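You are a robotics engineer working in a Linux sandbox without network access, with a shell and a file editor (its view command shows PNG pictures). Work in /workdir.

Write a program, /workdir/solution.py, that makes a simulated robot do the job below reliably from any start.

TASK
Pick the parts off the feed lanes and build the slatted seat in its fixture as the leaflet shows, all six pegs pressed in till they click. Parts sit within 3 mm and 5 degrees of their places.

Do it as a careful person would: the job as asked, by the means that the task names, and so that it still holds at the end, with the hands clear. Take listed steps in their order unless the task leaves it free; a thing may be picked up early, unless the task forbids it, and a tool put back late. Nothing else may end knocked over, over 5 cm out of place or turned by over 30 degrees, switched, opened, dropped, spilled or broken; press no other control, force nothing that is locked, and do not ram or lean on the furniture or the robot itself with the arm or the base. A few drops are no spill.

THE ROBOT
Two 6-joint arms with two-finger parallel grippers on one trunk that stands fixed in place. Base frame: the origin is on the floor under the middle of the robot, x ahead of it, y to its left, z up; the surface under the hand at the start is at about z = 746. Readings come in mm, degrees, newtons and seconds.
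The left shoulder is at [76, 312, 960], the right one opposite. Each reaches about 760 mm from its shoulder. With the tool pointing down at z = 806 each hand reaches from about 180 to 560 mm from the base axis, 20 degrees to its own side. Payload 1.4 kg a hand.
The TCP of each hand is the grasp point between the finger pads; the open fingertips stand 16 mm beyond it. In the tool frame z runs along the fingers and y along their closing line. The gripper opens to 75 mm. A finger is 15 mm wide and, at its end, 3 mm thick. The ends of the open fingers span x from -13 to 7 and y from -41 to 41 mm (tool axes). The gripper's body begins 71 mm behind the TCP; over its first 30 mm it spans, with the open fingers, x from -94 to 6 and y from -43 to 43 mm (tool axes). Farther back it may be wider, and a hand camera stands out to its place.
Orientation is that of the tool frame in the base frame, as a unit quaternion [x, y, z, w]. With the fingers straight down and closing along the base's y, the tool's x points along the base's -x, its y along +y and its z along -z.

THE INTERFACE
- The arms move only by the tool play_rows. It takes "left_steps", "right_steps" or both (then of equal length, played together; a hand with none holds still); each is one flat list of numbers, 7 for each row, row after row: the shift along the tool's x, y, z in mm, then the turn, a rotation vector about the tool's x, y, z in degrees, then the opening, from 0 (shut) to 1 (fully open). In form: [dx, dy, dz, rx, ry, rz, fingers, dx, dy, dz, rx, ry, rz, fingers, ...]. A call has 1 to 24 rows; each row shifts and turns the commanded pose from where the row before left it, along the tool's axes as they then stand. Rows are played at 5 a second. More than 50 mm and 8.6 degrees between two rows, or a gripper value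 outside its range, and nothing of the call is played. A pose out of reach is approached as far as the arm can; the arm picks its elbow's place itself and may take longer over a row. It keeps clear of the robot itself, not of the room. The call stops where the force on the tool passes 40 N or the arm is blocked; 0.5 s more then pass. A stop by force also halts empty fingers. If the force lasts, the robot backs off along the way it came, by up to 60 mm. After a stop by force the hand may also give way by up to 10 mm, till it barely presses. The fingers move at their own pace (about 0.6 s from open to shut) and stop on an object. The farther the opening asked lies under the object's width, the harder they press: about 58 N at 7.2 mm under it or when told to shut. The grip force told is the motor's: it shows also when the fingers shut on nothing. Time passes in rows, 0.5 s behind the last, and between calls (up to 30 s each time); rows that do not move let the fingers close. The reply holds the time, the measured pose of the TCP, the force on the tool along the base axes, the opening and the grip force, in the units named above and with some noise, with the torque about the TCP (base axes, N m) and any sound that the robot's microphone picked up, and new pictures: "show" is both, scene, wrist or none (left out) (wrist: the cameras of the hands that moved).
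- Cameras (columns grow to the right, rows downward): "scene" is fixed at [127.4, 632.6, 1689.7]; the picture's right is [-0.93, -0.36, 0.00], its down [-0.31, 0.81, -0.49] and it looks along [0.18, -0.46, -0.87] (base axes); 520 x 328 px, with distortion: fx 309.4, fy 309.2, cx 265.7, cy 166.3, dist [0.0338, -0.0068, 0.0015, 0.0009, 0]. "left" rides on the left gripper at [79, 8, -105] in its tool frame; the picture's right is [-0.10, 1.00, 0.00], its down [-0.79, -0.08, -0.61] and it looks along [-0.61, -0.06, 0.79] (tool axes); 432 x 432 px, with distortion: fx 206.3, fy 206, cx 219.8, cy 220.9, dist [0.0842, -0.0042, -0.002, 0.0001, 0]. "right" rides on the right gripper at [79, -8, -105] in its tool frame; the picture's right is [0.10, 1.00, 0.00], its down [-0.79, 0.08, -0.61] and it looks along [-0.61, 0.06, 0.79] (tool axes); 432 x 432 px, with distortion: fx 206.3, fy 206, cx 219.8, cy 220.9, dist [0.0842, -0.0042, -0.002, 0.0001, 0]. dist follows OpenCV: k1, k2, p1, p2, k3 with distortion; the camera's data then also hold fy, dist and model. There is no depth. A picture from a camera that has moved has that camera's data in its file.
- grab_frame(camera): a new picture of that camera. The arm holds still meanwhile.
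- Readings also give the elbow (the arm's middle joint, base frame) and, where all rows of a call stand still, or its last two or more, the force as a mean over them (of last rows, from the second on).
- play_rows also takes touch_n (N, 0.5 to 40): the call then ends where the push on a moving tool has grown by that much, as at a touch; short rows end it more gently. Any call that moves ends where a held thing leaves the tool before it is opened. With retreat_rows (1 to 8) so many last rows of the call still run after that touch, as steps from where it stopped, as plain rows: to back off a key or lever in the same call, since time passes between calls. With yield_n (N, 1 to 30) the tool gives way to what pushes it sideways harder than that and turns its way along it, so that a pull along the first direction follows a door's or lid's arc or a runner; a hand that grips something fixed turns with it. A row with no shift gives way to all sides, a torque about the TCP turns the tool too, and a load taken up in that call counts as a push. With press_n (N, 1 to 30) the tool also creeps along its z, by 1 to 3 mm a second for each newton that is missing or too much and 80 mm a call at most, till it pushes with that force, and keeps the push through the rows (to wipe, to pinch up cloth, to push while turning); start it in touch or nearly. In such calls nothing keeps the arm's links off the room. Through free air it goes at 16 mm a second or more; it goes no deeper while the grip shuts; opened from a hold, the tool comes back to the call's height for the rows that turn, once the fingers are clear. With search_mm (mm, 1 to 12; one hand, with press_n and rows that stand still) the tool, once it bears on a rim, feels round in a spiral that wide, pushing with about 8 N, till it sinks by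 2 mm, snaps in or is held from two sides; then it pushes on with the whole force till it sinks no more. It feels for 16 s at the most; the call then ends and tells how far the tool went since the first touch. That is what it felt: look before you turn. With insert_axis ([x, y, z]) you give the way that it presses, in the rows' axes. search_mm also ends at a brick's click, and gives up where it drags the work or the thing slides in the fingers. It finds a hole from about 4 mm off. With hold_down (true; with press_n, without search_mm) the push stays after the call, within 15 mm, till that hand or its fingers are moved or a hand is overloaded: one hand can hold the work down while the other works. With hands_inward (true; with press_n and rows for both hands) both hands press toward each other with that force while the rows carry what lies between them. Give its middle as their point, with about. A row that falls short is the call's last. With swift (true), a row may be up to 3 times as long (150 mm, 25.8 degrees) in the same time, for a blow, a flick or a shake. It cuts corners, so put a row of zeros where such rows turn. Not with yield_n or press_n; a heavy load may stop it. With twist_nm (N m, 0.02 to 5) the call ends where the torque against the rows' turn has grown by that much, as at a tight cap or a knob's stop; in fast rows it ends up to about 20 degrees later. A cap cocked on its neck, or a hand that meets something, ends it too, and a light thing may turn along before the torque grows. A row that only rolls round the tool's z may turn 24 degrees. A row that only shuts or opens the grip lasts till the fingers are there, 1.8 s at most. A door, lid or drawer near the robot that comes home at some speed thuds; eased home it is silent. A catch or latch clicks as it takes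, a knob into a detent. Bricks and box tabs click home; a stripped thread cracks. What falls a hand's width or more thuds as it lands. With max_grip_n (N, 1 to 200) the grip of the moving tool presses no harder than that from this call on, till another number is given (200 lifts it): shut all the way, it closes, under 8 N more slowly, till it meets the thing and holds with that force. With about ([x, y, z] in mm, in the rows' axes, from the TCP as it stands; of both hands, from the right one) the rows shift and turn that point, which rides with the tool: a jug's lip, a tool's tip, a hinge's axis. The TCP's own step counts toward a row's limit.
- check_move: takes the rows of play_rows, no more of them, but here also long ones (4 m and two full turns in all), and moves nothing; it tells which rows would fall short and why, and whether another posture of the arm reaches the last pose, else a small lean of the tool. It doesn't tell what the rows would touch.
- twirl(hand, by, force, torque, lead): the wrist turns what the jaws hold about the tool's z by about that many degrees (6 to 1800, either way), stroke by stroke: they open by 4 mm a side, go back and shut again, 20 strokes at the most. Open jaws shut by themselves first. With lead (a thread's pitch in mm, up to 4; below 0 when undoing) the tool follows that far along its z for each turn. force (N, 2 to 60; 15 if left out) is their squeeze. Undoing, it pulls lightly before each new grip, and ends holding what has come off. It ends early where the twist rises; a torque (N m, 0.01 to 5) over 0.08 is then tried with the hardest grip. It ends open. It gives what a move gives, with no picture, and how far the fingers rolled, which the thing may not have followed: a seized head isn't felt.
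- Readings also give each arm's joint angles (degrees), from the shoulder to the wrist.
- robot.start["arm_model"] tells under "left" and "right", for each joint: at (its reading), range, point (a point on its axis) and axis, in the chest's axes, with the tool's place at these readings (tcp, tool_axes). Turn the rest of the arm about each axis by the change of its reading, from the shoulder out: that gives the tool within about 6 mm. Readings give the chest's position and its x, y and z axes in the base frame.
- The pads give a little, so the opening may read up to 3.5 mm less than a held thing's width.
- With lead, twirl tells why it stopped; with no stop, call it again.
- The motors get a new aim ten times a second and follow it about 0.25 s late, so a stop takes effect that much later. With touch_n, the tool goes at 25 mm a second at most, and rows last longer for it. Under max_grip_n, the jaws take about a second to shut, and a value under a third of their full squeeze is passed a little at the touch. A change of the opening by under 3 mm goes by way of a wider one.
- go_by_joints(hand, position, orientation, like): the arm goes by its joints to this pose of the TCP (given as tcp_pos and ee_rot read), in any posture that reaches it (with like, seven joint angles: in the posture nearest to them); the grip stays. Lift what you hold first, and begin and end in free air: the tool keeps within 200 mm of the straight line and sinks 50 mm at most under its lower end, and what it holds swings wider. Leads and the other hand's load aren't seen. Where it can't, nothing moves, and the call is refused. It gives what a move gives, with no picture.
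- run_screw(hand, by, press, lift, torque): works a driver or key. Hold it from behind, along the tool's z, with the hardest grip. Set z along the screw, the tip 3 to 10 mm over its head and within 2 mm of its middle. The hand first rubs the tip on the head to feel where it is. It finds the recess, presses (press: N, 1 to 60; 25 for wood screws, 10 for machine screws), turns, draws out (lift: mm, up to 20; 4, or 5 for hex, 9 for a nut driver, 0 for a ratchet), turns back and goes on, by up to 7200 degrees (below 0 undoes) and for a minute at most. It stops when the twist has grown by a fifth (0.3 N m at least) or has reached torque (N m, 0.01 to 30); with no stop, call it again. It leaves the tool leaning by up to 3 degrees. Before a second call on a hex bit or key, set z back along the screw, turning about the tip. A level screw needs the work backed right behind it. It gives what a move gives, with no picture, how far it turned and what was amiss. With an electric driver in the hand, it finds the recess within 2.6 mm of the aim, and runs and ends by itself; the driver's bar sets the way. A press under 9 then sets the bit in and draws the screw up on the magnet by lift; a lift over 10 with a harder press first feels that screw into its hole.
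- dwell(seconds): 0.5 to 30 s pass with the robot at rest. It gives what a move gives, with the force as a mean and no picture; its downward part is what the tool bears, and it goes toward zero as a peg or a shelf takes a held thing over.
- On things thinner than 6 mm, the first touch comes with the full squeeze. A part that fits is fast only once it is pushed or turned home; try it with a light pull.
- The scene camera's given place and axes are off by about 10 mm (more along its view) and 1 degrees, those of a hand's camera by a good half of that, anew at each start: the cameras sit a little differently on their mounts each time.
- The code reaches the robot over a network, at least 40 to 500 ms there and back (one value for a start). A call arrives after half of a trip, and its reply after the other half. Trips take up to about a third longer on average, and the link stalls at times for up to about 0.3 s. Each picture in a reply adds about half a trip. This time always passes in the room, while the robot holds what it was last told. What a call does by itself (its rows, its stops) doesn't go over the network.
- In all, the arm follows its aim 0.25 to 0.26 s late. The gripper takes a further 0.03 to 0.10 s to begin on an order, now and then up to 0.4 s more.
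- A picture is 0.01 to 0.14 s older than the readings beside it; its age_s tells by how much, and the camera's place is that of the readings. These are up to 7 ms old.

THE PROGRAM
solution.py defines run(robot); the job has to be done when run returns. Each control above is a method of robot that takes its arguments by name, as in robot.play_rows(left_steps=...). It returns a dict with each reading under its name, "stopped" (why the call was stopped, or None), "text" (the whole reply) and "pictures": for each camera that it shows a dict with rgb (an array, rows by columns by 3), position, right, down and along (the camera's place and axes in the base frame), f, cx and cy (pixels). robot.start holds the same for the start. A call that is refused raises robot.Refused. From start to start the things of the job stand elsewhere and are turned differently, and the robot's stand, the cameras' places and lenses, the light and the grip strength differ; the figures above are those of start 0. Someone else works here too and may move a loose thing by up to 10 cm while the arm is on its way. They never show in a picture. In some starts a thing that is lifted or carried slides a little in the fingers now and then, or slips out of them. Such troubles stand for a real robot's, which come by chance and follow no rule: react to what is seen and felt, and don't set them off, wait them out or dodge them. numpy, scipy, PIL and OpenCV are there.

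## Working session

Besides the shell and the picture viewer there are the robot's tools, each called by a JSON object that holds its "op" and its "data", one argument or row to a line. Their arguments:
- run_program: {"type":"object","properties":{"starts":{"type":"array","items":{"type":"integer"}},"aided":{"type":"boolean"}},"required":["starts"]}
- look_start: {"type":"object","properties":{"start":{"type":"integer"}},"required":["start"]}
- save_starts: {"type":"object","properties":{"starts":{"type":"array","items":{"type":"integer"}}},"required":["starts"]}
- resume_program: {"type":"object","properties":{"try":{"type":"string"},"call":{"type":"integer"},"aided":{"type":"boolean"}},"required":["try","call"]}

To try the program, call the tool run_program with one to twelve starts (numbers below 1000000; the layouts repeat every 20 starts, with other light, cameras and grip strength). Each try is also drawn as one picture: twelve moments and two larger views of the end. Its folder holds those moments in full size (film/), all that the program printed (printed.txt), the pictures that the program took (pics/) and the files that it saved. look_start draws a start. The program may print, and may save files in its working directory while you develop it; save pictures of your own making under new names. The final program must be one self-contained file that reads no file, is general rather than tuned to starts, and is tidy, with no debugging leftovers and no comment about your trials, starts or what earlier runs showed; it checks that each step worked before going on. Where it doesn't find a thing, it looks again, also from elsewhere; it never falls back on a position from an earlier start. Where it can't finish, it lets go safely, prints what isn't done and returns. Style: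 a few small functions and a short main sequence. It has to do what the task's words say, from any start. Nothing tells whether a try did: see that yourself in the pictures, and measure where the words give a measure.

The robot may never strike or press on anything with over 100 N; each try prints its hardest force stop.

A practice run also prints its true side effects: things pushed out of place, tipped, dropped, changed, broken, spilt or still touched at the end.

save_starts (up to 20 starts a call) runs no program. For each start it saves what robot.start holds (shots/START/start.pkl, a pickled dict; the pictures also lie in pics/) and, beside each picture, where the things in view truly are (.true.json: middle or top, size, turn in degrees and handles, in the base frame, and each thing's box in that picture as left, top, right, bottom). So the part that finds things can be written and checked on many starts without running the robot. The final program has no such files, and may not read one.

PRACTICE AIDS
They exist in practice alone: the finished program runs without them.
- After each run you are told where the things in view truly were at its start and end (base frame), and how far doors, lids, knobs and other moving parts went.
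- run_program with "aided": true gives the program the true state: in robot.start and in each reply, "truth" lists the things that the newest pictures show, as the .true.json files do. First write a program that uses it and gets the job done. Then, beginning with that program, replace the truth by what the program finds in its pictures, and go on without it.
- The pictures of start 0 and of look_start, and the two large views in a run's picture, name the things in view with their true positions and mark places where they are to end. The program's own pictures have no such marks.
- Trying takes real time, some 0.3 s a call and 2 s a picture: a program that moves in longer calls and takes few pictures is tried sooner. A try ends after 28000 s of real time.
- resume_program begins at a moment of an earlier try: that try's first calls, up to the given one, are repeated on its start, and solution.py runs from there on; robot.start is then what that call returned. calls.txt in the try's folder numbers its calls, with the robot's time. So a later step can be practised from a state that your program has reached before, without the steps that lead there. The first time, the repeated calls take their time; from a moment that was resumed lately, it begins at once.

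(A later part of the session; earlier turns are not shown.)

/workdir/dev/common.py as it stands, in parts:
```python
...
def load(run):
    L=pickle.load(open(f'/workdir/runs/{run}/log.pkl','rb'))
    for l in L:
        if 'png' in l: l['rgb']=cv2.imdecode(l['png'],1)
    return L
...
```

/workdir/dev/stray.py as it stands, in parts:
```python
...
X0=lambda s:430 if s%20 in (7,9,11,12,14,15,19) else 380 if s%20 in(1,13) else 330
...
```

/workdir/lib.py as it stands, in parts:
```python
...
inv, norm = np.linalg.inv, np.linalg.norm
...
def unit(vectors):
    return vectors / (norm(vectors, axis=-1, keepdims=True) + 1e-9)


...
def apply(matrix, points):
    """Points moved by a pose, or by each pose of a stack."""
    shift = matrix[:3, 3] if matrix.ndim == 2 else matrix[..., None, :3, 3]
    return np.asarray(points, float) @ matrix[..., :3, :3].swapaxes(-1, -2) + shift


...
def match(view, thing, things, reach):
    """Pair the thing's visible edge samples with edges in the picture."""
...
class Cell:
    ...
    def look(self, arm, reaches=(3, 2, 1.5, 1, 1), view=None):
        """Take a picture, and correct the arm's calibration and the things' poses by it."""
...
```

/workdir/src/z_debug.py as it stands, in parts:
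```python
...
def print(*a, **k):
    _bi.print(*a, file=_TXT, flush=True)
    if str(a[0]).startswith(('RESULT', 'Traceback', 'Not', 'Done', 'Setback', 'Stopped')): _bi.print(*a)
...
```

```bash
cd /workdir; cat src/f_parts.py src/z_debug.py; cat dev/pg2.py dev/common.py; cat src/x_t31.txt
```

```text
# ---------------------------------------------------------------- slats and rails

GRASPS = grid((0, 90, -90, 180), (0, 180), (38, 0, -38), (0, 10, -10, 20, -20, 35, -35), (0, 5, -5, 10, -10))
FROM_TOP = GRASPS[:, 0] == 0
GRASP_COSTS = abs(GRASPS - [0, 0, 38, 0, 0]) @ [1 / 15, 0, 1 / 30, 1 / 8, 0] + (GRASPS[:, 4] / 7) ** 2
ASIDES = poses(grid([0], (0, 4, -4), *[[0]] * 4))
JOLTS = poses(grid((-3, 0, 3), range(-6, 7, 3), range(-12, 13, 4), (-6, 0, 6), (-4, -2, 0, 2, 4), [0]))
SEATED = spread(0.4, 0.4, 0.3, 0.3, 0.1, 0.15)


def grasps_of(shape):
    """The tool's poses in a part's frame: on each of its faces, either way round, shifted along, pitched and rolled."""
    grasps = []
    for face, turn, offset, pitch, roll in GRASPS:
        width, height = shape.size[:0:-1] if face % 180 else shape.size[1:]
        pads = pose(-offset, 0, (height + width * np.radians(abs(roll))) / 2 - 6.5) @ DOWN @ pose(ry=pitch) @ pose(rx=roll)
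        grasps.append(backed(pose(rx=face) @ pose(rz=turn) @ pads, 8))
    return np.array(grasps)


def width_in(shape, grasp):
    return shape.size[abs(grasp[:3, 1]).argmax()]


def grasp_costs(arm, shape, places, these, things, asides=ASIDES):
    """What it costs to have the open hand on a part, for each of its places and each of these grasps."""
    grasps = grasps_of(shape)[these]
    tools, costs = places[:, None, None] @ grasps[:, None] @ asides, np.zeros((len(places), len(grasps)))
    for width in shape.size[1:]:
        alike = [width_in(shape, grasp) == width for grasp in grasps]
        costs[:, alike] = awkwardness(arm, tools[:, alike], width + 14, things).min(2)
    return costs


def seat_costs(cell, arm, tools, width):
    """What it costs to work a part into its slot at each of these tool poses, which needs some play all round."""
    play = np.minimum(arm.slack(tools, width), 18)
    return awkwardness(arm, tools, width + 10, cell.fixed + cell.placed) + 0.3 * (18 - play)


def next_part(cell, kind):
    """Share out the loose parts of this kind to the free slots. Returns the first job: cost, arm, part, grasp, slot."""
    parts, grasps = cell.all(kind), grasps_of(SHAPES[kind])[FROM_TOP]
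    slots = np.array([[slot, slot @ pose(rz=180)] for slot in cell.free_slots(kind)])
    places = np.array([part.pose for part in parts])
    picks = np.stack([grasp_costs(arm, SHAPES[kind], places, FROM_TOP, cell.things()) for arm in cell.arms], 1)
    seats = np.stack([seat_costs(cell, arm, slots[:, :, None] @ grasps, SHAPES[kind].size[1]) for arm in cell.arms], 2)
    costs = picks[:, None, None] + seats + GRASP_COSTS[FROM_TOP] + cell.doubt(2, len(grasps))
    least = costs.min((2, 3, 4))
    part, slot = min(zip(*linear_sum_assignment(least)), key=lambda job: (in_lane(parts[job[0]]), least[job]))
    way, arm, grasp = cheapest(costs[part, slot])
    print("plan", least[linear_sum_assignment(least)], cell.arms[arm].name, twist(parts[part].pose), twist(slots[slot, way])[[0, 1, 5]], GRASPS[FROM_TOP][grasp], picks[part, arm, grasp].round(1)) #D
    return least[part, slot], cell.arms[arm], parts[part], grasps[grasp], slots[slot, way]


def ease_in(cell, arm, tool, opening):
    """Shift the tool aside a little, so that the open fingers pass between the part and its neighbours."""
    shifts = grid([0], range(-5, 6), *[[0]] * 4)
    free = room(apply(tool @ poses(shifts), hand_points(arm, opening)), cell.things(), 5).min(1)
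    return tool @ pose(*shifts[np.argmax(free - abs(shifts[:, 1]) / 10)])


def look_at_part(cell, arm, part):
    """Look at a part from near by, and make sure that it still lies as it was seen."""
    before, part.cov = part.pose, part.cov + spread(1, 1, 1, 0.5, 0.2, 0.2)
    view = cell.look(arm)
    if merit(part) < 0.7 or not in_lane(part):
        refind(view, part, part.pose @ JOLTS, JOLTED, cell.things(part))
        cell.look(arm)
    if merit(part) < 0.5 - 0.02 * cell.setbacks or merit(part) < 0.75 and norm((part.pose - before)[:3, 3]) > 7:
        cell.forget(part)
        raise Failed(f"a {part.kind} is no longer where it was seen")


def pick_part(cell, arm, part, grasp):
    width = width_in(part.shape, grasp)
    make_way(cell, arm)
    arm.fingers = (width + 14) / 75
    if norm(twist(inv(arm.tool()) @ backed(part.pose @ grasp, 70))) > 50:
        travel(arm, backed(part.pose @ grasp, 50))
    for gap in (60, 26):
        arm.settle(arm.within_reach(backed(part.pose @ grasp, gap)), 2.5)
        look_at_part(cell, arm, part)
    tool = ease_in(cell, arm, part.pose @ grasp, width + 14)
    arm.settle(backed(tool, 20), 1)
    arm.move(backed(tool, 8), speed=6)
    arm.settle(tool, 1.2, most=5)
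    print("at grasp", twist(inv(tool) @ arm.tool())) #D
    arm.grip(0)
    print("opening", arm.opening) #D
    if abs(arm.opening - width) > 5:
        cell.forget(part)
        raise Failed(f"the fingers missed the {part.kind}")
    held = twist(inv(arm.tool()) @ part.pose @ grasp) * [1, 0, 1, 0, 1, 0]
    lift(cell, arm, part, pose(*held) @ inv(grasp), (1, 0.5, 1, 2.5, 0.7, 0.7))
    print("in hand", twist(arm.held() @ grasp)) #D


def under_grip(arm, at):
    """The frame of a part at this pose, moved along it to where the fingers hold it."""
    return at @ pose(inv(arm.held())[0, 3])


def seat_miss(arm, slot):
    return twist(inv(under_grip(arm, slot)) @ under_grip(arm, arm.carried()))


def bear_down(arm, slot, axis=0, push=0):
    """Press the held part down and toward the middle of its slot, or along one axis that far past the middle."""
    aim = seat_miss(arm, slot) * [-0.7, -0.7, 1, 0, 0, -0.7] - [0, 0, 14, 0, 0, 0]
    aim[axis] = push or aim[axis]
    frame = under_grip(arm, slot)
    arm.press(arm.holding(frame @ pose(*aim) @ inv(frame) @ slot), speed=4)
    print("  bear", axis, push, seat_miss(arm, slot), arm.force) #D
    return seat_miss(arm, slot)


def stroke(arm, slot, axis, past):
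    """Slide the held part along an axis, till it is so far past the middle of its slot. False if it meets a stop."""
    for push in (6, 13, 20):
        miss = bear_down(arm, slot, axis, past + push * np.sign(past))
        if miss[axis] / past > 1 or miss[2] < 0.5:
            return True
    return False


def work_in(arm, slot):
    """Slide the held part to and fro till it has dropped into its slot or meets stops all round. Returns its height."""
    first, stops = int(arm.load.kind != "side rail"), 0
    for k in range(12):
        axis, miss = (first + k // 2) % 2, seat_miss(arm, slot)
        if miss[2] < 0.5 or stops == 4:
            break
        way = -way if k % 2 else -np.sign(miss[axis])
        stops = 0 if stroke(arm, slot, axis, way * (2 + k / 4)) else stops + 1
    height = seat_miss(arm, slot)[2]
    arm.relax()
    return height


def set_on(cell, arm, slot):
    """Bring the held part over its slot, looking twice, and lower it onto the slot's rim."""
    rim = 19 if arm.load.kind == "cross rail" else 10
    aside = -1.5 * np.sign(slot[0, 3]) * (arm.load.kind == "pale slat")
    at = lambda height: arm.holding(pose(aside, 0, height) @ slot)
    for height in (50, 30):
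        arm.settle(arm.within_reach(at(height)), 2)
        check_load(cell, arm)
    arm.move(at(rim + 9))
    arm.settle(at(rim + 4), 1)
    print("hover", seat_miss(arm, slot)) #D
    if _variant(cell): return _search(arm, slot) #D
    arm.press(at(rim - 12))
    print("down", seat_miss(arm, slot), arm.force) #D


def off_slot(part, slot):
    return abs(apply(part.pose, part.shape.corners) - apply(slot, part.shape.corners)).max() > 3.5


def check_seat(cell, arm, part, slot):
    """See that a part that was let go lies in its slot. In doubt, look at it from other sides as well."""
    view, others = cell.look(arm), cell.things(part)
    print("seen", twist(inv(slot) @ part.pose), merit(part)) #D
    part.pose, part.cov = slot, SEATED
    refind(view, part, raised(slot, 8) @ JOLTS, JOLTED, others)
    if off_slot(part, slot):
        guesses, views = (slot, part.pose), [view, *look_over(cell, slot)]
        fits = [fit_to_views(part.kind, at, views, others) for at in guesses]
        print("doubt", *[(int(e), twist(inv(slot) @ p.pose), round(merit(p), 2)) for e, p in fits]) #D
        part.pose = max(fits, key=lambda fit: fit[0])[1].pose
    print("placed", part.kind, twist(inv(slot) @ part.pose), merit(part), _true(cell, part)) #D
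    if off_slot(part, slot):
        cell.placed.remove(part)
        cell.loose.append(part)
        raise Failed(f"a {part.kind} does not lie in its place")
    part.pose, part.cov = slot, SEATED


def seat_part(cell, arm, slot):
    """Work the held part into its slot, and let go of it."""
    for _ in range(3):
        set_on(cell, arm, slot)
        pressed = work_in(arm, slot)
        print("relaxed", seat_miss(arm, slot), arm.force) #D
        if min(pressed + 2.5, seat_miss(arm, slot)[2]) < 3 or twist(inv(slot) @ check_load(cell, arm))[2] < 3:
            return check_seat(cell, arm, release(arm, cell.placed, 90), slot)
        print("retry", arm.load.kind, twist(slot)[:2]) #D
        arm.move(raised(arm.tool(), 30), speed=6)
    raise Failed(f"a {arm.load.kind} does not go into its place")


def free_rests(cell, shape, things):
    """The poses that a part can have in the lanes' free rests, each with a cost for the turning that is then left."""
    goals = np.array([lane_pose(shape, 0, y, roll) @ pose(rz=turn)
                      for y in cell.rests for roll in (45, -45, 135, -135) for turn in (0, 180)])
    goals, plain = goals[[apart(goal, things) for goal in goals]], (GRASPS[:, 2:4] == [38, 0]).all(1)
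    later = [grasp_costs(arm, shape, goals, plain, things) + 8 * GRASP_COSTS[plain] for arm in cell.arms]
    return goals, np.min(later, axis=(0, 2))


def put_down_part(cell, arm):
    """Lay the held part into free rests of a lane, with its top as far up as the hand can turn it."""
    goals, costs = free_rests(cell, arm.load.shape, cell.things())
    costs += awkwardness(arm, arm.holding(goals), arm.opening + 10, cell.things()) + cell.doubt(len(goals))
    goal = goals[np.argmin(costs + norm(goals - arm.carried(), axis=(1, 2)) / 200)]
    print("put down", costs.min(), twist(goal)) #D
    travel(arm, arm.holding(goal))
    arm.settle(arm.within_reach(arm.holding(raised(goal, 55))), 2)
    check_load(cell, arm)
    arm.settle(arm.holding(raised(goal, 20)), 1.5)
    arm.move(arm.holding(raised(goal, -6)), speed=4)
    part = release(arm, cell.loose, 70)
    look_at_part(cell, arm, part)


def move_part(cell, part):
    """Take a part that cannot be brought into its slot as it lies, and lay it down a better way."""
    (goals, later), plans = free_rests(cell, part.shape, cell.things(part)), []
    for arm in cell.arms:
        picks = grasp_costs(arm, part.shape, part.pose[None], slice(None), cell.things())[0]
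        these = np.flatnonzero(picks < 3 * TOO_AWKWARD)
        puts = grasp_costs(arm, part.shape, goals, these, cell.things(part), ASIDES[:1])
        costs = (picks + GRASP_COSTS + cell.doubt(len(GRASPS)))[these] + (puts + later[:, None]).min(0)
        plans += [(cost, arm, grasp) for cost, grasp, put in zip(costs, these, puts.min(0)) if put < 3 * TOO_AWKWARD]
    if not plans:
        cell.forget(part)
        raise Failed(f"a {part.kind} lies where the hands cannot take it")
    cost, arm, grasp = min(plans, key=lambda plan: plan[0])
    print("move part", cost, arm.name, GRASPS[grasp]) #D
    pick_part(cell, arm, part, grasps_of(part.shape)[grasp])
    put_down_part(cell, arm)


def fit_part(cell, kind):
    cost, arm, part, grasp, slot = next_part(cell, kind)
    if cost > 2 * TOO_AWKWARD:
        return move_part(cell, part)
    pick_part(cell, arm, part, grasp)
    _trouble(cell, arm, slot) #D
    travel(arm, arm.holding(slot))
    seat_part(cell, arm, slot)


import pickle as _pk, traceback as _tb
_LOG = []
import time as _tm
_T0 = _tm.time()
import builtins as _bi
_TXT = open('trace.txt', 'w')
def print(*a, **k):
    _bi.print(*a, file=_TXT, flush=True)
    if str(a[0]).startswith(('RESULT', 'Traceback', 'Not', 'Done', 'Setback', 'Stopped')): _bi.print(*a)
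_N = [0]
np.set_printoptions(suppress=True, linewidth=200, precision=2)
def _draw(view, things, sc=2):
    im = cv2.resize(view.rgb[..., ::-1].astype('u1'), None, fx=sc, fy=sc, interpolation=cv2.INTER_CUBIC)
    for th in things:
        keep = th.support, th.samples
        m = match(view, th, things, 1)
        th.support, th.samples = keep
        if m:
            for p, z, w in zip(view.project(apply(view.seen_from(th), m[0])), m[1], m[3]):
                cv2.circle(im, tuple((((p + .5) * sc - .5) * 16).astype(int)), 14, (0, 200, 0) if w > 0 and norm(p - z) < .9 else (0, 0, 255), -1, cv2.LINE_AA, 4)
    return im
_look = Cell.look
def _look2(self, arm, *a, **k):
    view = _look(self, arm, *a, **k)
    _N[0] += 1
    ths = self.things() + [arm.load] * bool(arm.load)
    print(f"  look{_N[0]} {arm.name} t={arm.reply['t']} rt={_tm.time() - _T0:.0f} cpu={_tm.process_time():.0f} c={_C[0]} innov", twist(inv(arm.calibration.guess) @ view.pose).round(1), ' '.join(f"{t.kind[:2]}{'*' if t.held else ''}{t.support:.2f}/{t.samples}" for t in ths if t.samples > 5))
    cv2.imwrite(f'look{_N[0]:03d}.jpg', _draw(view, ths))
    _LOG.append(dict(n=_N[0], arm=arm.name, joints=arm.calibration.joints, opening=arm.opening, pose=view.pose, cov=view.cov, call=_C[0], png=cv2.imencode('.png', view.rgb.astype('u1'))[1], mount=arm.mount, lens=view.lens, dist=view.dist, guess=arm.calibration.guess,
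                     things=[(t.kind, t.pose, t.held, t.support) for t in ths], truth=getattr(self.robot, 'truth', None)))
    return view
Cell.look = _look2
_C = [0]
class _Spy:
    def __init__(s, robot): s._r = robot; s.start = robot.start; s.Refused = robot.Refused; s.truth = robot.start.get('truth')
    def __getattr__(s, n):
        def f(**k):
            r = getattr(s._r, n)(**k); _C[0] += 1
            if r.get('truth'): s.truth = r['truth']
            extra = [l for l in r['text'].split('\n') if n != 'grab_frame' and not l.startswith(('t:', 'left_', 'right_', 'chest', 'left joints', 'right joints', 'pictures', 'stops so far'))]
            if extra: print(f'  [call {_C[0]} t={r.get("t")}]', ' | '.join(extra))
            return r
        return f
_run = run
def run(robot):
    try:
        globals().get('_main', _run)(_Spy(robot))
    except _Stop:
        print('RESULT time limit')
    except Exception:
        print(_tb.format_exc())
    _pk.dump(_LOG, open('log.pkl', 'wb'))


def _thing_out(t):
    return t and dict(kind=t.kind, pose=t.pose, cov=t.cov, held=t.held, support=t.support, samples=t.samples, clicked=t.clicked)
def _thing_in(d):
    if not d: return None
    t = Thing(d['kind'], {**SHAPES, 'fixture': FIXTURE, 'peg': PEG, 'stand': STAND, 'leaflet': globals().get('LEAFLET')}[d['kind']], d['pose'], d['cov'], d['held'])
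    t.support, t.samples, t.clicked = d['support'], d['samples'], d.get('clicked', False)
    return t
def _save(cell, tag):
    st = dict(call=_C[0], tag=tag, arms=[dict(name=a.name, told_mount=a.told_mount, fingers=a.fingers, aim=a.aim, lag=a.lag, load=_thing_out(a.load), cal=dict(a.calibration.__dict__)) for a in cell.arms],
              lists={k: [_thing_out(t) for t in v] for k, v in cell.__dict__.items() if isinstance(v, list) and k not in ('arms', 'rests')}, rests=cell.rests)
    _pk.dump(st, open(f'state{_C[0]:04d}.pkl', 'wb'))
    print(f'== checkpoint {_C[0]} {tag} rt={_tm.time() - _T0:.0f}')
    if tag in SLOTS and _tm.time() - _T0 > _LIMIT: raise _Stop()
def _restore(robot, st):
    _init = Arm.__init__
    def init(self, robot, name):
        d = [a for a in st['arms'] if a['name'] == name][0]
        self.robot, self.name, self.side = robot, name, 1 if name == 'left' else -1
        self.load, self.fingers, self.heard, self.lag = _thing_in(d['load']), d['fingers'], '', d['lag']
        self.read(robot.start); self.told_mount = d['told_mount']
        self.aim = d['aim'] if d['aim'] is not None else self.reading @ self.lag
        self.calibration = Calibration(self.side, d['cal']['mount']); self.calibration.__dict__.update(d['cal'])
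    Arm.__init__ = init
    cell = Cell(robot)
    Arm.__init__ = _init
    for k, v in st['lists'].items(): setattr(cell, k, [_thing_in(t) for t in v])
    cell.rests = st.get('rests', [])
    _C[0] = st['call']
    return cell


class _Stop(Exception): pass
_LIMIT, _DROPS, _SEARCH = 1e9, {}, False
_LAY = np.array([[258, 474, 966, 318, -101, 967], [355, 230, 967, 290, -415, 965], [233, 493, 1013, 317, -102, 967], [245, 482, 1016, 318, -99, 967], [283, 177, 1006, 260, -80, 996], [352, 308, 967, 297, -401, 963], [255, 472, 966, 308, -128, 967], [337, 204, 967, 309, -123, 994], [301, 256, 991, 291, -417, 966], [275, 448, 966, 250, -478, 965], [289, 165, 1020, 304, -139, 967], [230, 494, 988, 288, -425, 1005], [250, 476, 966, 272, -447, 1012], [244, 483, 965, 315, -109, 967], [275, 450, 1010, 300, -148, 967], [294, 157, 1013, 315, -110, 967], [317, 237, 967, 259, -82, 1015], [326, 220, 967, 278, -442, 965], [320, 93, 967, 334, -210, 967], [297, 152, 967, 271, -450, 1012]])
def _layout(cell):
    s = cell.robot.start
    return int(norm(_LAY - [*s['left_tcp_pos'], *s['right_tcp_pos']], axis=1).argmin())
def _true(cell, part):
    o = np.array([10 * round(-cell.arms[0].calibration.base[0, 3] / 50 + 0.4) * 5 - 20, 50, 750])
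    T = [t for t in cell.robot.truth or [] if 'centre' in t and t.get('size', [0])[0] > 250 and t['size'][1] < 50]
    if not T: return ''
    t = min(T, key=lambda t: norm(t['centre'] - o - part.pose[:3, 3]))
    return f"true {t['centre'] - o} yaw {t.get('yaw')} tilt {t.get('tilt')}"
_TRIED = set()
def _variant(cell):
    n = len(cell.placed)
    first = n not in _TRIED; _TRIED.add(n)
    return _SEARCH and first and (n + _layout(cell)) % 3 == 0
def _search(arm, slot):
    for k in range(3):
        arm.play([], wait=2, free=False, press_n=12, search_mm=4, insert_axis=(-arm.tool()[2, :3]).tolist())
        print('searched', seat_miss(arm, slot), f'rt={_tm.time() - _T0:.0f}')
        if seat_miss(arm, slot)[2] < 2: break
_DROPPED = set()
def _trouble(cell, arm, slot):
    n = len(cell.placed) + 1
    share = _DROPS.get((_layout(cell), n))
    if share is None or n in _DROPPED: return
    _DROPPED.add(n)
    here = arm.tool()
    arm.move(arm.within_reach(raised(here, max(CARRY - here[2, 3], 0))))
    goal = arm.holding(slot)
    if arm.load.kind == 'peg': goal = arm.holding(slot @ TURNS)[awkwardness(arm, arm.holding(raised(slot, 10) @ TURNS), 26, cell.things()).argmin()]
    change = solve_joints(arm.side, arm.reading_for(arm.within_reach(raised(goal, CARRY - goal[2, 3])))) - arm.joints
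    path = [link_frames(arm.side, arm.joints + change * s)[-1] for s in np.linspace(0, 1, 21)[1:]]
    k = int(share * 20)
    arm.play(path[:k])
    kind, arm.load, arm.fingers = arm.load.kind, None, 1.0
    arm.play(path[k:k + 3], wait=2)
    arm.grip(0)
    raise Failed(f'practice drop of the {kind}')
from stray import *
import glob
def nums(l): return [float(x) for x in re.findall(r'-?\d+\.?\d*(?:e-?\d+)?',l[l.index('['):])]
rows=[]
for d in sorted(glob.glob(f'/workdir/runs/{sys.argv[1]}_start*')):
    s=int(d.split('start')[1]); o=np.array([X0(s),50,750])
    L={l['n']:l for l in pickle.load(open(d+'/log.pkl','rb'))}; last=None; cur=None
    for line in open(d+'/trace.txt'):
        m=re.match(r'\s*look(\d+)',line)
        if m: last=int(m[1])
        if 'over hole' in line:
            l=L[last]; p=l['pose']@[t for t in l['things'] if t[2]][0][1]; c=apply(p,[0,0,-17.5])
            t=min((t for t in l['truth'] if t['name']=='brown peg'),key=lambda t:norm(t['centre']-o-c))
            e=c-(t['centre']-o); ray=unit(c-l['pose'][:3,3]); h=unit(ray*[1,1,0])
            cur=[s,last,l['arm'][0],np.degrees(np.arccos(-ray[2])),e@ray,e@h,e@np.cross([0,0,1],h),e[2],np.degrees(np.arccos(p[2,2])),t['tilt'],p[0,3],p[1,3],99,0]; rows.append(cur)
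        if cur and 'since the first touch' in line: cur[-2]=nums(line[line.index('touch'):])[2]
        if cur and line.startswith('felt'): cur[-1]=nums(line)[2]; cur=None
pickle.dump(rows,open('/tmp/rows.pkl','wb'))
rows.sort(key=lambda r:r[3])
print('start look arm theta | err ray, horiz, side, z | tilt bel true | x y | sank height')
for r in rows:
    if r[-1]>20 or r[-2]<-15 or r[-2]==99: print(r[0],r[1],r[2],'%.0f | %.1f %.1f %.1f %.1f | %.1f %.0f | %.0f %.0f | %.0f %.0f'%tuple(r[3:]))
A=np.array([r[3:] for r in rows]); ok=(A[:,-1]<20)&(A[:,-2]>-15)&(A[:,-2]<50)
print('direct',ok.sum(),A[ok].mean(0)[:7],A[ok].std(0)[:7]); print('other',(~ok).sum(),A[~ok].mean(0)[:7],A[~ok].std(0)[:7])
import sys,pickle,numpy as np,cv2
sys.path.insert(0,'/workdir')
import lib
from lib import *
np.set_printoptions(suppress=True,precision=2,linewidth=200)
def load(run):
    L=pickle.load(open(f'/workdir/runs/{run}/log.pkl','rb'))
    for l in L:
        if 'png' in l: l['rgb']=cv2.imdecode(l['png'],1)
    return L
def mkview(l,cov=None):
    K=l['lens']; v=View(dict(rgb=l['rgb'],f=K[0,0],fy=K[1,1],cx=K[0,2],cy=K[1,2],dist=l['dist']),l['pose'].copy(),spread(1.5,1.5,1.5,.3,.3,.3) if cov is None else cov)
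    v.mask_hand(l['mount'],l['opening']); return v
def draw(view, things, sc=2):
    im = cv2.resize(view.rgb[..., ::-1].astype('u1'), None, fx=sc, fy=sc, interpolation=cv2.INTER_CUBIC)
    for th in things:
        m = match(view, th, things, 1)
        if m:
            for p, z, w in zip(view.project(apply(view.seen_from(th), m[0])), m[1], m[3]):
                cv2.circle(im, tuple((((p + .5) * sc - .5) * 16).astype(int)), 14, (0, 200, 0) if w > 0 and norm(p - z) < .9 else (0, 0, 255), -1, cv2.LINE_AA, 4)
    return im
import json
def camera_of(p): return pose(*p["position"], *Rotation.from_matrix(np.array([p["right"], p["down"], p["along"]]).T).as_rotvec(degrees=True))
def nominal_mount(side):
    R=np.array([[-.104*side,.9945,0],[-.79,-.083*side,-.607],[-.604,-.063*side,.794]]).T
    return pose(79,8*side,-105,*Rotation.from_matrix(R).as_rotvec(degrees=True))
def picview(png,opening=75):
    p=json.load(open(png[:-4]+'.json')); p['rgb']=cv2.imread(png)[...,::-1]
    v=View(p,camera_of(p),spread(10,10,10,3,3,3)); v.mask_hand(nominal_mount(1 if 'left' in png else -1),opening); return v

_LIMIT = 6800
_DROPS = {(14, 14): .5, (15, 14): .9, (9, 13): .15}
```

```bash
cd /workdir/dev; cat stray.py | head -30; python3 - <<'E'
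from stray import *
L=pickle.load(open('/workdir/runs/031_start204/log.pkl','rb'))
l=L[-3]
for t in l['truth']:
    if 'peg' in t['name']: print(t)
E
grep -n "over hole" -B8 -A14 ../runs/031_start204/trace.txt | cut -c1-260 | sed -n 1,60p
```

```text
from common import *
import time,re
SH={**SHAPES,'fixture':FIXTURE,'peg':PEG,'stand':STAND,'leaflet':LEAFLET}
X0=lambda s:430 if s%20 in (7,9,11,12,14,15,19) else 380 if s%20 in(1,13) else 330
def desc(p): return f"c={p[:3,3].round(1)} yaw={np.degrees(np.arctan2(p[1,0],p[0,0]))%180:.1f} pitch={np.degrees(np.arcsin(p[2,0])):.1f} tilt={np.degrees(np.arccos(p[2,2])):.0f}"
def case(s,n0,kind):
    L={l['n']:l for l in load(f'028_start{s}')}
    things=[Thing(k,SH[k],p,RIGID) for k,p,h,_ in L[n0-1]['things'] if not h]
    views=[mkview(L[n]) for n in range(n0,n0+10)]
    return L,things,views
if __name__=='__main__':
  for s,n0,kind in ((56,35,'pale slat'),(47,87,'cross rail'),(59,49,'pale slat')):
    L,things,views=case(s,n0,kind)
    if s==59: views.append(mkview(L[47]))if 0 else 0
    for seed in range(2):
      t=time.time(); p=spot_stray(kind,views,things,np.random.default_rng(seed)); print(s,desc(p.pose),merit(p),time.time()-t)
{'name': 'brown peg', 'centre': [330.0, 140.0, 780.0], 'size': [18.0, 18.0, 45.0], 'yaw': -172.0, 'tilt': 0, 'foot_top_z': [757.0, 802.0]}
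{'name': 'brown peg', 'centre': [446.0, 140.0, 780.0], 'size': [18.0, 18.0, 45.0], 'yaw': 34.0, 'tilt': 1, 'foot_top_z': [757.0, 802.0]}
{'name': 'brown peg', 'centre': [330.0, -40.0, 780.0], 'size': [18.0, 18.0, 45.0], 'yaw': 126.0, 'tilt': 0, 'foot_top_z': [757.0, 802.0]}
{'name': 'brown peg', 'centre': [214.0, -40.0, 780.0], 'size': [18.0, 18.0, 45.0], 'yaw': -80.0, 'tilt': 1, 'foot_top_z': [757.0, 803.0]}
{'name': 'brown peg', 'centre': [447.0, -40.0, 794.0], 'size': [18.0, 18.0, 45.0], 'yaw': -49.0, 'tilt': 2, 'foot_top_z': [771.0, 817.0]}
{'name': 'brown peg', 'centre': [214.0, 140.0, 780.0], 'size': [18.0, 18.0, 45.0], 'yaw': 27.0, 'tilt': 0, 'foot_top_z': [757.0, 802.0]}
388-    settled 2 [-1.36 -0.6   0.25 -0.2  -0.11 -0.49]
389-  refind peg [ 0.05 -0.   -0.06 -0.84 -0.23  0.03] 0.62 0.65 
390-  look97 left t=675.5 rt=2317 cpu=104 c=463 innov [-0.6  0.2  0.9 -0.   0.2  0.1] fi0.70/187 st1.00/16 pa0.66/13 pa0.93/80 pa0.72/92 br0.98/97 br0.96/45 si0.98/61 si0.90/112 cr0.94/170 le1.00/94 pe0.99/94 pe0.84/42 pe0.98/87 pe0.47/19 pe*0.90/46
391-    settled 2 [-0.19  0.37 -2.02 -0.14 -0.09  0.04]
392-  refind peg [-0.08 -0.44  0.51 -6.67  1.62  0.08] 0.61 0.7 
393-  look98 left t=677.9 rt=2322 cpu=104 c=466 innov [-0.2 -0.4 -0.3  0.  -0.   0.2] fi0.51/149 st1.00/14 pa0.36/80 pa1.00/58 br0.99/89 br0.95/30 si0.97/45 si0.92/89 cr0.92/149 le1.00/94 pe0.99/94 pe0.84/42 pe0.98/87 pe0.47/19 pe*0.87/46
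394-    settled 2 [-0.18  0.08 -0.47 -0.01  0.16 -0.11]
395-hover 0.6953314758525966 [ 0.04 -0.17 39.54  0.15 -0.04 -0.12] [  -0.28   -0.28    8.21 -114.74  136.8     0.07]
396:== checkpoint 468 over hole rt=2337
397-  [call 469 t=684.2] the left tool went since the first touch: [-0.1, -0.1, -8.1] | stopped in row 2 (left hand): it sank and bears again, or is held from two sides; the commanded pose is now the measured one
398-felt [ 0.97 -0.25 11.62  0.11 -0.13 -0.12] [ 0.1 -0.1 -2.1] False
399-  refind peg [ 0.17  1.43 -1.95 11.57 -1.85 -0.18] 0.35 0.31 
400-  look99 left t=684.2 rt=2430 cpu=105 c=470 innov [ 0.1  0.7  0.3 -0.1  0.2 -0.1] fi0.30/99 st1.00/13 pa0.12/77 pa1.00/48 br0.87/72 si0.44/21 si1.00/31 cr0.55/119 le1.00/94 pe0.99/94 pe0.84/42 pe0.98/87 pe0.47/19 pe*0.67/20
401-press 0.41769232627074 1 0 0
402-    settled 1 [ 0.35 -0.7  -0.46  0.29 -0.03  0.09]
403-  look100 left t=689.7 rt=2468 cpu=106 c=475 innov [-0.8 -0.1  0.7 -0.   0.1  0.1] fi0.69/181 st1.00/14 pa0.59/16 pa0.96/80 pa0.68/93 br0.99/98 br0.93/50 si1.00/114 si0.88/122 cr0.92/13 cr0.96/162 pe0.82/46 le1.00/94 pe0.99/94 pe0.84/42 pe0.98/87 pe0.47/19
404-peg at [-115.43   90.1    58.46    0.01   -0.      0.  ] 0.5701416682548758
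405-    settled 2 [ 0.02  0.3   0.72 -0.18 -0.04  0.  ]
406-  look101 left t=692.0 rt=2471 cpu=107 c=478 innov [ 0.1 -0.2 -0.5  0.  -0.   0.2] fi0.39/144 st1.00/14 pa0.34/80 pa0.95/58 br0.98/84 br0.96/40 si0.94/96 si0.87/90 cr0.89/150 pe0.80/48 le1.00/94 pe0.99/94 pe0.84/42 pe0.98/87 pe0.47/19
407-peg at [-115.42   90.03   58.14   -0.     -0.01   -0.  ] 0.5624560581204594
408-    settled 1 [ 0.65  0.83 -0.49 -0.13  0.03 -0.16]
409-    settled 2 [-0.43  0.48 -0.63 -0.12  0.13 -0.39]
410-opening 16.3
--
429-    settled 2 [ 0.7  -0.17  0.   -0.11  0.36  0.11]
430-  refind peg [ 0.58 -0.87 -1.27 -0.99  0.14 -0.11] 0.61 0.65 
431-  look106 left t=746.5 rt=2639 cpu=127 c=509 innov [ 0.6 -0.1  0.5 -0.2  0.   0. ] fi0.88/78 st0.98/85 pa1.00/33 pa0.88/109 br0.60/35 br0.95/109 si0.96/81 si0.84/8 cr0.68/116 le1.00/94 pe0.99/94 pe0.98/87 pe0.88/49 pe*0.81/59
432-    settled 1 [ 0.65 -1.42 -0.2   0.3  -0.08 -0.07]
433-  refind peg [ 0.53 -0.7  -1.2  -0.02 -0.38  0.02] 0.65 0.66 
434-  look107 left t=748.0 rt=2642 cpu=128 c=511 innov [ 0.5  0.6  0.3 -0.1  0.  -0.1] fi0.89/84 st1.00/48 pa0.93/38 pa0.87/100 br0.69/35 br0.91/92 si0.93/81 cr0.77/99 cr1.00/11 le1.00/94 pe0.99/94 pe0.98/87 pe0.88/49 pe*0.87/59
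435-    settled 3 [-0.59  0.23 -1.18  0.22 -0.14  0.02]
436-hover 0.6748005327978511 [-0.41  0.21 38.74  0.24 -0.07  0.05] [  -0.33   -0.19    9.    -72.65 -155.49    4.86]
437:== checkpoint 514 over hole rt=2680
438-  [call 515 t=755.5] the left tool went since the first touch: [-0.2, 0.0, -7.7] | stopped in row 2 (left hand): it sank and bears again, or is held from two sides; the commanded pose is now the measured one
439-felt [ 0.74 -1.51 12.86 -0.96 -0.38  0.02] [-0.3  0.3 -1. ] False
440-  refind peg [  1.13  -1.38  -1.98 -10.67  -8.79  -0.18] 0.42 0.36 
441-  look108 left t=755.5 rt=2832 cpu=128 c=516 innov [ 0.4 -0.2  0.7 -0.1  0.   0. ] fi0.98/72 st0.99/38 pa0.92/38 pa0.85/95 br0.94/34 br0.73/57 si0.84/76 cr0.93/75 cr0.86/7 le1.00/94 pe0.99/94 pe0.98/87 pe0.88/49 pe*0.75/26
442-press 0.45828786538959126 1 30 5
443-    settled 2 [ 0.21  0.09  0.51 -0.05 -0.31  0.18]
444-  look109 left t=761.8 rt=2857 cpu=129 c=522 innov [-0.  -0.4 -0.8 -0.  -0.2  0.1] fi0.87/106 st0.96/80 pa0.63/79 pa0.90/125 br0.80/40 br0.97/123 si0.96/58 si1.00/29 cr0.71/122 cr1.00/12 pe0.81/45 le1.00/94 pe0.99/94 pe0.98/87 pe0.88/49
445-peg at [ 0.09 89.84 58.7  -0.01 -0.02 -0.  ] 0.5601495491532879
446-    settled 2 [-0.13  0.18 -1.34  0.02 -0.08 -0.04]
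447-  look110 left t=764.3 rt=2860 cpu=130 c=525 innov [ 0.3  0.1  0.7 -0.   0.  -0. ] fi0.93/90 st1.00/37 pa0.85/47 pa0.87/107 br0.82/49 br0.93/106 si0.96/71 cr0.73/100 cr1.00/11 pe0.89/46 le1.00/94 pe0.99/94 pe0.98/87 pe0.88/49
448-peg at [ 0.11 89.88 58.66 -0.03 -0.03 -0.  ] 0.6193960149439601
449-    settled 2 [ 0.77  0.23  0.84 -0.04  0.23  0.05]
450-    settled 2 [-0.32 -0.37 -0.48  0.14  0.04 -0.07]
451-opening 16.3
--
470-    settled 2 [-0.24  0.33  0.62  0.03  0.08 -0.08]
471-  refind peg [ 1.04  0.32 -1.22  1.18 -1.35  0.22] 0.67 0.69 
472-  look115 right t=822.1 rt=3051 cpu=145 c=564 innov [-0.6  0.4  0.7 -0.1 -0.2  0.1] fi1.00/63 st1.00/86 pa0.88/35 pa1.00/98 br0.85/39 br0.98/115 si0.86/24 si1.00/45 cr0.90/125 le1.00/94 pe0.99/94 pe0.98/87 pe*0.89/62
473-    settled 1 [ 0.2   0.06 -0.6  -0.21  0.09  0.08]
474-  refind peg [ 0.04  0.04  0.01  0.03 -0.11  0.01] 0.71 0.71 
475-  look116 right t=823.6 rt=3055 cpu=145 c=566 innov [-0.  -0.1  0.2  0.  -0.   0. ] fi1.00/60 st1.00/49 pa0.76/36 pa1.00/95 br0.87/39 br0.92/104 si0.91/16 si1.00/41 cr0.91/115 le1.00/94 pe0.99/94 pe0.98/87 pe*0.94/62
476-    settled 2 [-0.36 -0.35 -0.21 -0.13 -0.04 -0.05]
477-hover 1.6550057229496955 [-0.37  0.21 39.68 -0.12  0.   -0.09] [   0.14    0.09    7.87   27.71 -159.36   -3.15]
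478:== checkpoint 568 over hole rt=3074
479-  [call 569 t=831.4] the right tool went since the first touch: [-0.3, 0.2, -6.4] | stopped in row 2 (right hand): it sank and bears again, or is held from two sides; the commanded pose is now the measured one
480-felt [ 0.65  0.56 14.98  0.02 -0.68  0.6 ] [-0.8 -0.4  0.4] False
481-  refind peg [  1.76   0.57  -1.65   3.65 -10.63   0.13] 0.55 0.43 
```

```bash
cd /workdir/dev; python3 pg2.py 031
```

```text
start look arm theta | err ray, horiz, side, z | tilt bel true | x y | sank height
216 91 r 38 | 2.1 1.6 -0.3 -1.5 | 0.6 3 | -115 -91 | -22 12
216 100 l 40 | 1.4 0.7 -0.2 -1.2 | 0.2 1 | 1 89 | 99 0
219 127 l 45 | 1.1 0.5 0.1 -1.1 | 0.4 3 | -117 91 | -19 14
213 110 l 47 | 1.6 0.9 0.3 -1.4 | 0.3 3 | -115 89 | -19 15
217 118 l 49 | 0.3 -0.2 -0.2 -0.7 | 0.6 4 | 115 88 | -19 15
217 127 r 50 | 1.2 0.9 -0.2 -0.8 | 0.6 3 | -0 -89 | 99 0
211 132 r 51 | 11.4 8.2 -9.9 -7.9 | 5.7 31 | -119 93 | -18 3
211 129 r 55 | 4.1 2.7 -6.7 -3.3 | 0.1 20 | -115 91 | -1 27
215 151 r 55 | 1.8 1.2 0.4 -1.4 | 0.4 4 | -117 -90 | -21 13
219 115 l 55 | 2.3 1.6 -0.3 -1.6 | 0.5 3 | 115 90 | -0 31
211 126 r 56 | 3.2 1.7 -4.5 -3.2 | 0.5 14 | -115 90 | -1 29
212 128 l 56 | 1.6 1.4 -0.8 -0.7 | 0.1 3 | -116 88 | -20 13
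211 81 l 58 | 3.0 2.2 -0.3 -2.2 | 0.2 4 | 1 89 | -19 13
214 85 l 59 | 2.0 1.5 0.1 -1.4 | 0.3 4 | -116 90 | -0 32
214 141 l 59 | 1.3 0.5 -0.4 -1.7 | 0.2 4 | 115 90 | -21 12
219 136 r 61 | 5.0 4.0 0.4 -3.2 | 0.1 3 | 1 -89 | -21 11
215 115 r 62 | 0.9 0.7 -0.3 -0.5 | 0.1 5 | -116 89 | -11 22
209 112 r 62 | 2.3 1.9 -0.2 -1.3 | 0.1 4 | -117 -88 | -19 15
207 99 r 63 | 2.0 1.3 0.1 -1.8 | 0.6 4 | 0 -89 | 99 0
209 121 l 64 | 3.0 2.3 -0.1 -2.1 | 0.2 4 | 116 88 | -0 32
209 124 l 64 | 3.0 2.5 -0.2 -1.7 | 0.2 5 | 116 90 | -21 13
204 143 l 74 | -0.4 -0.5 -0.1 -0.3 | 0.2 4 | 115 -89 | -18 14
212 137 r 77 | 2.0 1.9 0.2 -1.0 | 0.6 6 | 115 -89 | -1 31
direct 45 [54.96  1.28  0.87  0.02 -0.99  0.29  3.71] [12.98  0.81  0.69  0.36  0.56  0.16  1.05]
other 23 [56.45  2.45  1.72 -1.01 -1.83  0.56  6.04] [9.22 2.23 1.68 2.49 1.53 1.11 6.63]
```

```bash
cd /workdir/dev; cat > pg3.py <<'E'
from stray import *
import glob
for d in sorted(glob.glob(f'/workdir/runs/{sys.argv[1]}_start*'))[:int(sys.argv[2])]:
    s=int(d.split('start')[1]); o=np.array([X0(s),50,750])
    L={l['n']:l for l in pickle.load(open(d+'/log.pkl','rb'))}; last=None; cur=None
    for line in open(d+'/trace.txt'):
        m=re.match(r'\s*look(\d+)',line)
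        if m: last=int(m[1])
        if line.startswith('plan') and 'peg' not in line: plan=line
        if line.startswith('in hand') and [t for t in L[last]['things'] if t[2]][0][0]=='peg':
            out=[]
            l=L[last]; p=l['pose']@[t for t in l['things'] if t[2]][0][1]
            for n in range(last-2,last+4):
                if n not in L: break
                l=L[n]; h=[t for t in l['things'] if t[2]]
                if h: q=l['pose']@h[0][1]
                elif n<last: q=min((t[1] for t in l['things'] if t[0]=='peg'),key=lambda a:norm((a-p)[:2,3]))
                else: break
                c=apply(q,[0,0,-17.5])
                t=min((t for t in l['truth'] if t['name']=='brown peg'),key=lambda t:norm(t['centre']-o-c))
                tool=l['pose']@inv(l['mount'])
                e=c-(t['centre']-o); hx=unit(tool[:3,0]*[1,1,0]); 
                out.append(f"{'*' if h else ''}t{t['tilt']}/{np.degrees(np.arccos(q[2,2])):.0f} e({e@hx:.1f},{e@tool[:3,1]:.1f},{e[2]:.1f})")
            print(s,last,plan[plan.rindex('['):].strip(),' '.join(out))
E
python3 pg3.py 031 6
```

```text
204 96 [0. 0. 0. 9. 0.] t0/1 e(0.8,-0.1,-0.2) t0/1 e(1.0,-0.1,-0.2) *t1/3 e(-0.1,-0.5,-1.5) *t3/0 e(-0.8,-0.5,-2.0) *t3/0 e(-1.2,-0.1,-1.4) *t2/0 e(-0.4,-0.2,-1.6)
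204 105 [10.  0.  0.  9.  0.] t0/1 e(-0.4,-0.4,-0.7) t0/2 e(-0.6,-0.5,-0.9) *t2/3 e(-0.2,-0.5,-0.5) *t3/1 e(-0.9,-0.3,-1.0) *t3/0 e(-0.9,-0.2,-0.7) *t2/1 e(-0.5,-0.6,-1.4)
204 114 [20.  0.  0.  9.  0.] t0/3 e(-0.3,-0.2,-0.7) t0/2 e(-0.4,-0.5,-0.9) *t1/3 e(0.7,-0.5,-0.5) *t4/0 e(-0.1,0.1,-0.1) *t4/0 e(-0.7,-0.0,-0.8) *t3/1 e(-0.4,0.1,-0.6)
204 123 [20.  0.  0.  9.  0.] t0/3 e(-0.2,-0.1,-1.1) t0/3 e(-0.6,-0.0,-1.2) *t1/3 e(-0.8,0.8,-0.6) *t4/0 e(0.1,-0.3,-0.5) *t4/0 e(-0.9,-0.0,-0.3) *t3/1 e(0.5,-0.5,-0.8)
204 132 [0. 0. 0. 9. 0.] t0/2 e(1.2,0.3,0.2) t0/2 e(1.4,0.7,0.1) *t3/4 e(-1.0,-0.6,-0.5) *t2/0 e(-1.0,0.0,-0.9) *t2/0 e(-0.9,0.2,-1.0) *t2/1 e(-1.6,0.2,-1.9)
204 141 [45.  0.  0.  9.  0.] t0/3 e(0.3,-0.1,-1.3) t0/3 e(-0.2,0.5,-1.6) *t1/3 e(-0.2,-0.3,-1.0) *t3/1 e(0.8,0.0,0.0) *t4/0 e(0.5,-0.1,-0.3) *t3/2 e(-0.1,0.5,-0.9)
207 88 [35.  0.  0.  9.  0.] t0/2 e(0.5,0.0,-0.8) t0/2 e(0.6,0.8,-1.3) *t2/4 e(-0.9,-0.4,-1.0) *t5/0 e(-0.7,-0.3,-1.3) *t4/0 e(-1.0,0.4,-1.0) *t3/2 e(-1.5,0.3,-0.7)
207 97 [35.  0.  0.  9.  0.] t0/2 e(-1.1,0.2,-1.7) t0/3 e(-2.3,-0.3,-1.5) *t1/4 e(-1.3,-0.0,-1.2) *t5/1 e(-1.9,0.1,-1.1) *t4/1 e(-1.3,0.2,-1.8) *t4/1 e(-1.2,-0.4,-1.2)
208 25 [35.  0.  0.  9.  0.] t75/68 e(-2.1,-0.7,-1.9) t75/72 e(-2.6,-1.5,-1.3) *t74/71 e(-1.9,-4.9,-1.5) *t16/1 e(1.5,-4.1,-4.3)
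208 101 [0. 0. 0. 9. 0.] t0/1 e(0.4,1.1,-1.5) t0/2 e(0.3,1.1,-1.7) *t2/3 e(-0.0,1.2,-2.0) *t2/0 e(-1.7,0.8,-2.0) *t2/0 e(-0.7,0.5,-1.9) *t2/1 e(-0.4,0.6,-1.7)
208 110 [0. 0. 0. 9. 0.] t0/1 e(-0.2,0.8,-1.6) t0/1 e(-0.2,0.9,-1.6) *t1/2 e(-1.4,-0.1,-0.9) *t1/1 e(-1.5,-0.4,-2.9) *t2/0 e(-1.8,-0.2,-3.1) *t1/1 e(-1.4,0.0,-2.9)
208 119 [20.  0.  0.  9.  0.] t0/2 e(1.0,0.2,0.1) t0/2 e(42.9,20.7,0.1) *t1/4 e(-0.4,0.4,-0.6) *t4/1 e(0.1,0.2,-0.2) *t4/0 e(0.4,0.0,-0.6) *t3/1 e(0.5,0.7,-0.1)
208 128 [30.  0.  0.  9.  0.] t0/2 e(-2.1,-0.5,-1.9) t0/2 e(-1.9,-0.4,-2.1) *t1/4 e(-1.2,-0.7,-1.5) *t4/0 e(-1.0,0.0,-1.2) *t4/0 e(-0.7,0.2,-1.1) *t2/2 e(-0.8,-0.3,-1.0)
208 137 [30.  0.  3.  9.  0.] t0/2 e(-1.4,0.4,-1.5) t0/3 e(-1.7,0.5,-1.3) *t1/2 e(-1.2,-0.0,-1.1) *t4/0 e(-1.4,-0.4,-0.9) *t4/0 e(-1.1,-0.6,-0.8) *t2/2 e(-1.7,-0.6,-0.9)
208 166 [-45.  30.   3.  12.   0.] t83/79 e(-0.2,0.0,-1.2) t83/80 e(0.1,0.4,-0.5) *t84/82 e(-2.1,2.5,-1.5) *t89/85 e(-3.4,2.4,-2.5)
209 101 [30.  0.  0.  9.  0.] t0/0 e(-0.3,-0.1,-1.7) t0/1 e(-0.7,0.1,-1.8) *t1/2 e(-2.1,0.1,-1.5) *t3/1 e(-2.9,-0.7,-1.9) *t3/0 e(-2.6,0.1,-1.4) *t2/2 e(-2.0,-0.4,-2.0)
209 110 [35.  0.  0.  9.  0.] t0/1 e(-0.1,-0.4,-1.2) t0/2 e(-0.7,-0.3,-1.5) *t1/3 e(-1.3,-0.7,-0.9) *t3/1 e(-1.7,-0.2,-1.2) *t4/0 e(-1.9,-0.1,-1.3) *t3/1 e(-1.5,0.4,-1.2)
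209 119 [35.  0.  0.  9.  0.] t0/3 e(-1.9,-0.4,-1.8) t0/3 e(-1.9,-0.5,-1.5) *t2/3 e(-2.8,-0.2,-2.1) *t4/0 e(-2.5,-0.3,-1.5) *t4/0 e(-2.3,-0.2,-2.1) *t5/8 e(-2.6,-0.4,-1.2)
209 131 [40.  0.  0.  9.  0.] t0/2 e(-0.6,-0.6,-1.5) t0/2 e(-0.6,-0.6,-1.5) *t2/3 e(-1.4,-0.4,-1.3)
209 148 [35.  0.  3.  9.  0.] t0/2 e(-0.7,-0.5,-1.4) t0/3 e(-1.3,-0.5,-1.5) *t1/4 e(-1.4,-0.0,-0.9) *t4/1 e(-1.5,0.6,-1.3) *t4/0 e(-1.1,-0.1,-1.2) *t2/3 e(-0.4,0.1,-0.8)
209 157 [35.  0.  3.  9.  0.] t0/4 e(-0.1,0.1,-0.3) t0/4 e(-0.1,0.1,-0.3) *t3/7 e(-1.4,-0.4,-1.4) *t5/0 e(-0.7,-1.0,-0.4) *t4/0 e(-0.6,-0.8,-0.2) *t3/2 e(-1.0,0.1,-1.0)
209 166 [35.  0.  3.  9.  0.] t0/0 e(-0.2,-1.5,-1.4) t0/0 e(-0.2,-1.5,-1.4) *t1/1 e(0.5,-0.5,-0.9) *t0/3 e(-0.1,0.2,-1.0) *t3/1 e(-0.7,0.0,-0.8) *t1/4 e(-0.9,-0.2,-1.0)
211 79 [30.  0.  0.  9.  0.] t0/1 e(-0.1,-0.2,-1.3) t0/1 e(-1.1,-0.3,-1.5) *t1/4 e(-1.6,-0.9,-1.8) *t4/0 e(-2.5,-0.4,-1.8) *t4/0 e(-2.1,-0.5,-2.2) *t3/2 e(-1.9,0.0,-2.0)
211 88 [35.  0.  0.  9.  0.] t0/1 e(0.8,0.4,-0.6) t0/1 e(0.8,0.4,-0.6) *t1/2 e(-0.4,-0.4,-1.1) *t4/1 e(0.1,0.1,-0.6) *t4/0 e(-0.3,0.2,-1.0) *t3/1 e(-0.7,-0.5,-0.8)
211 97 [35.  0.  0.  9.  0.] t0/1 e(0.4,1.9,-0.7) t0/1 e(0.7,1.7,-1.0) *t1/4 e(-1.1,-0.0,-1.6) *t4/1 e(-1.9,0.1,-1.0) *t4/0 e(-1.7,-0.1,-1.5) *t3/2 e(-1.3,-0.7,-0.9)
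211 106 [40.  0.  0.  9.  0.] t0/2 e(-0.5,-0.1,-1.0) t0/3 e(-0.6,0.1,-0.9) *t1/4 e(-0.9,0.8,-0.5) *t4/0 e(-1.7,-0.2,-0.3) *t4/0 e(-1.0,0.1,-0.9) *t3/2 e(-1.8,0.3,-1.0)
211 115 [60.  0.  0.  9.  0.] t0/3 e(0.2,0.5,-0.3) t0/4 e(-0.4,-0.3,-1.1) *t2/5 e(0.1,-1.0,-0.9) *t5/0 e(-0.7,0.3,-0.8) *t5/0 e(0.3,-0.4,0.1) *t2/5 e(0.4,-0.7,-1.2)
211 124 [ 20. -30.   0.   9.   0.] t1/1 e(-0.4,-0.4,-1.7) t1/1 e(-0.4,-0.4,-1.5) *t12/3 e(-2.4,-4.1,-2.7) *t15/2 e(-3.9,-4.3,-3.1) *t14/1 e(-3.7,-4.8,-3.2) *t17/5 e(-4.8,-4.8,-2.8)
212 90 [30.  0.  0.  9.  0.] t0/1 e(-0.5,-0.1,-1.3) t0/1 e(-0.9,-0.2,-1.2) *t2/2 e(-2.1,-0.3,-1.2) *t3/1 e(-1.9,-0.3,-1.8) *t3/0 e(-1.4,-0.1,-1.8) *t2/1 e(-1.1,0.1,-1.3)
212 99 [35.  0.  0.  9.  0.] t0/1 e(1.4,1.9,-0.4) t0/1 e(1.3,1.9,-0.4) *t2/0 e(-0.7,1.2,0.1) *t2/0 e(-1.5,0.3,-0.8) *t2/0 e(-1.8,-0.3,-0.4) *t1/2 e(-1.8,-0.8,-0.7)
212 108 [40.  0.  0.  9.  0.] t0/3 e(-0.5,-0.4,0.2) t0/3 e(-0.5,-0.4,0.2) *t1/4 e(1.0,-0.8,-0.5) *t5/0 e(0.5,0.6,0.4) *t5/0 e(-0.1,-0.4,-0.2) *t2/3 e(-0.1,-0.1,-0.8)
212 117 [35.  0.  0.  9.  0.] t0/3 e(-1.3,0.1,-1.3) t0/3 e(-1.1,-0.0,-1.0) *t2/2 e(-0.6,-0.3,-1.1) *t2/2 e(0.1,0.7,-0.3) *t4/0 e(-0.9,0.9,-1.2) *t3/1 e(-0.5,0.4,-0.9)
212 126 [30.  0.  3.  9.  0.] t0/0 e(-0.4,-0.3,-1.3) t0/2 e(-1.0,-0.3,-1.4) *t1/2 e(-2.5,-0.1,-1.6) *t2/1 e(-2.2,-0.5,-1.0) *t3/0 e(-1.4,-0.8,-0.7) *t3/1 e(-0.8,0.1,-0.8)
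212 135 [ 50. -15.   0.  12.   0.] t0/2 e(-0.1,-0.5,-2.2) t0/2 e(-1.1,-0.6,-1.2) *t1/4 e(-1.3,-0.3,-0.6) *t5/1 e(-1.2,0.4,-0.3) *t6/1 e(-1.8,0.2,-1.0) *t5/9 e(-1.2,0.1,-0.7)
```

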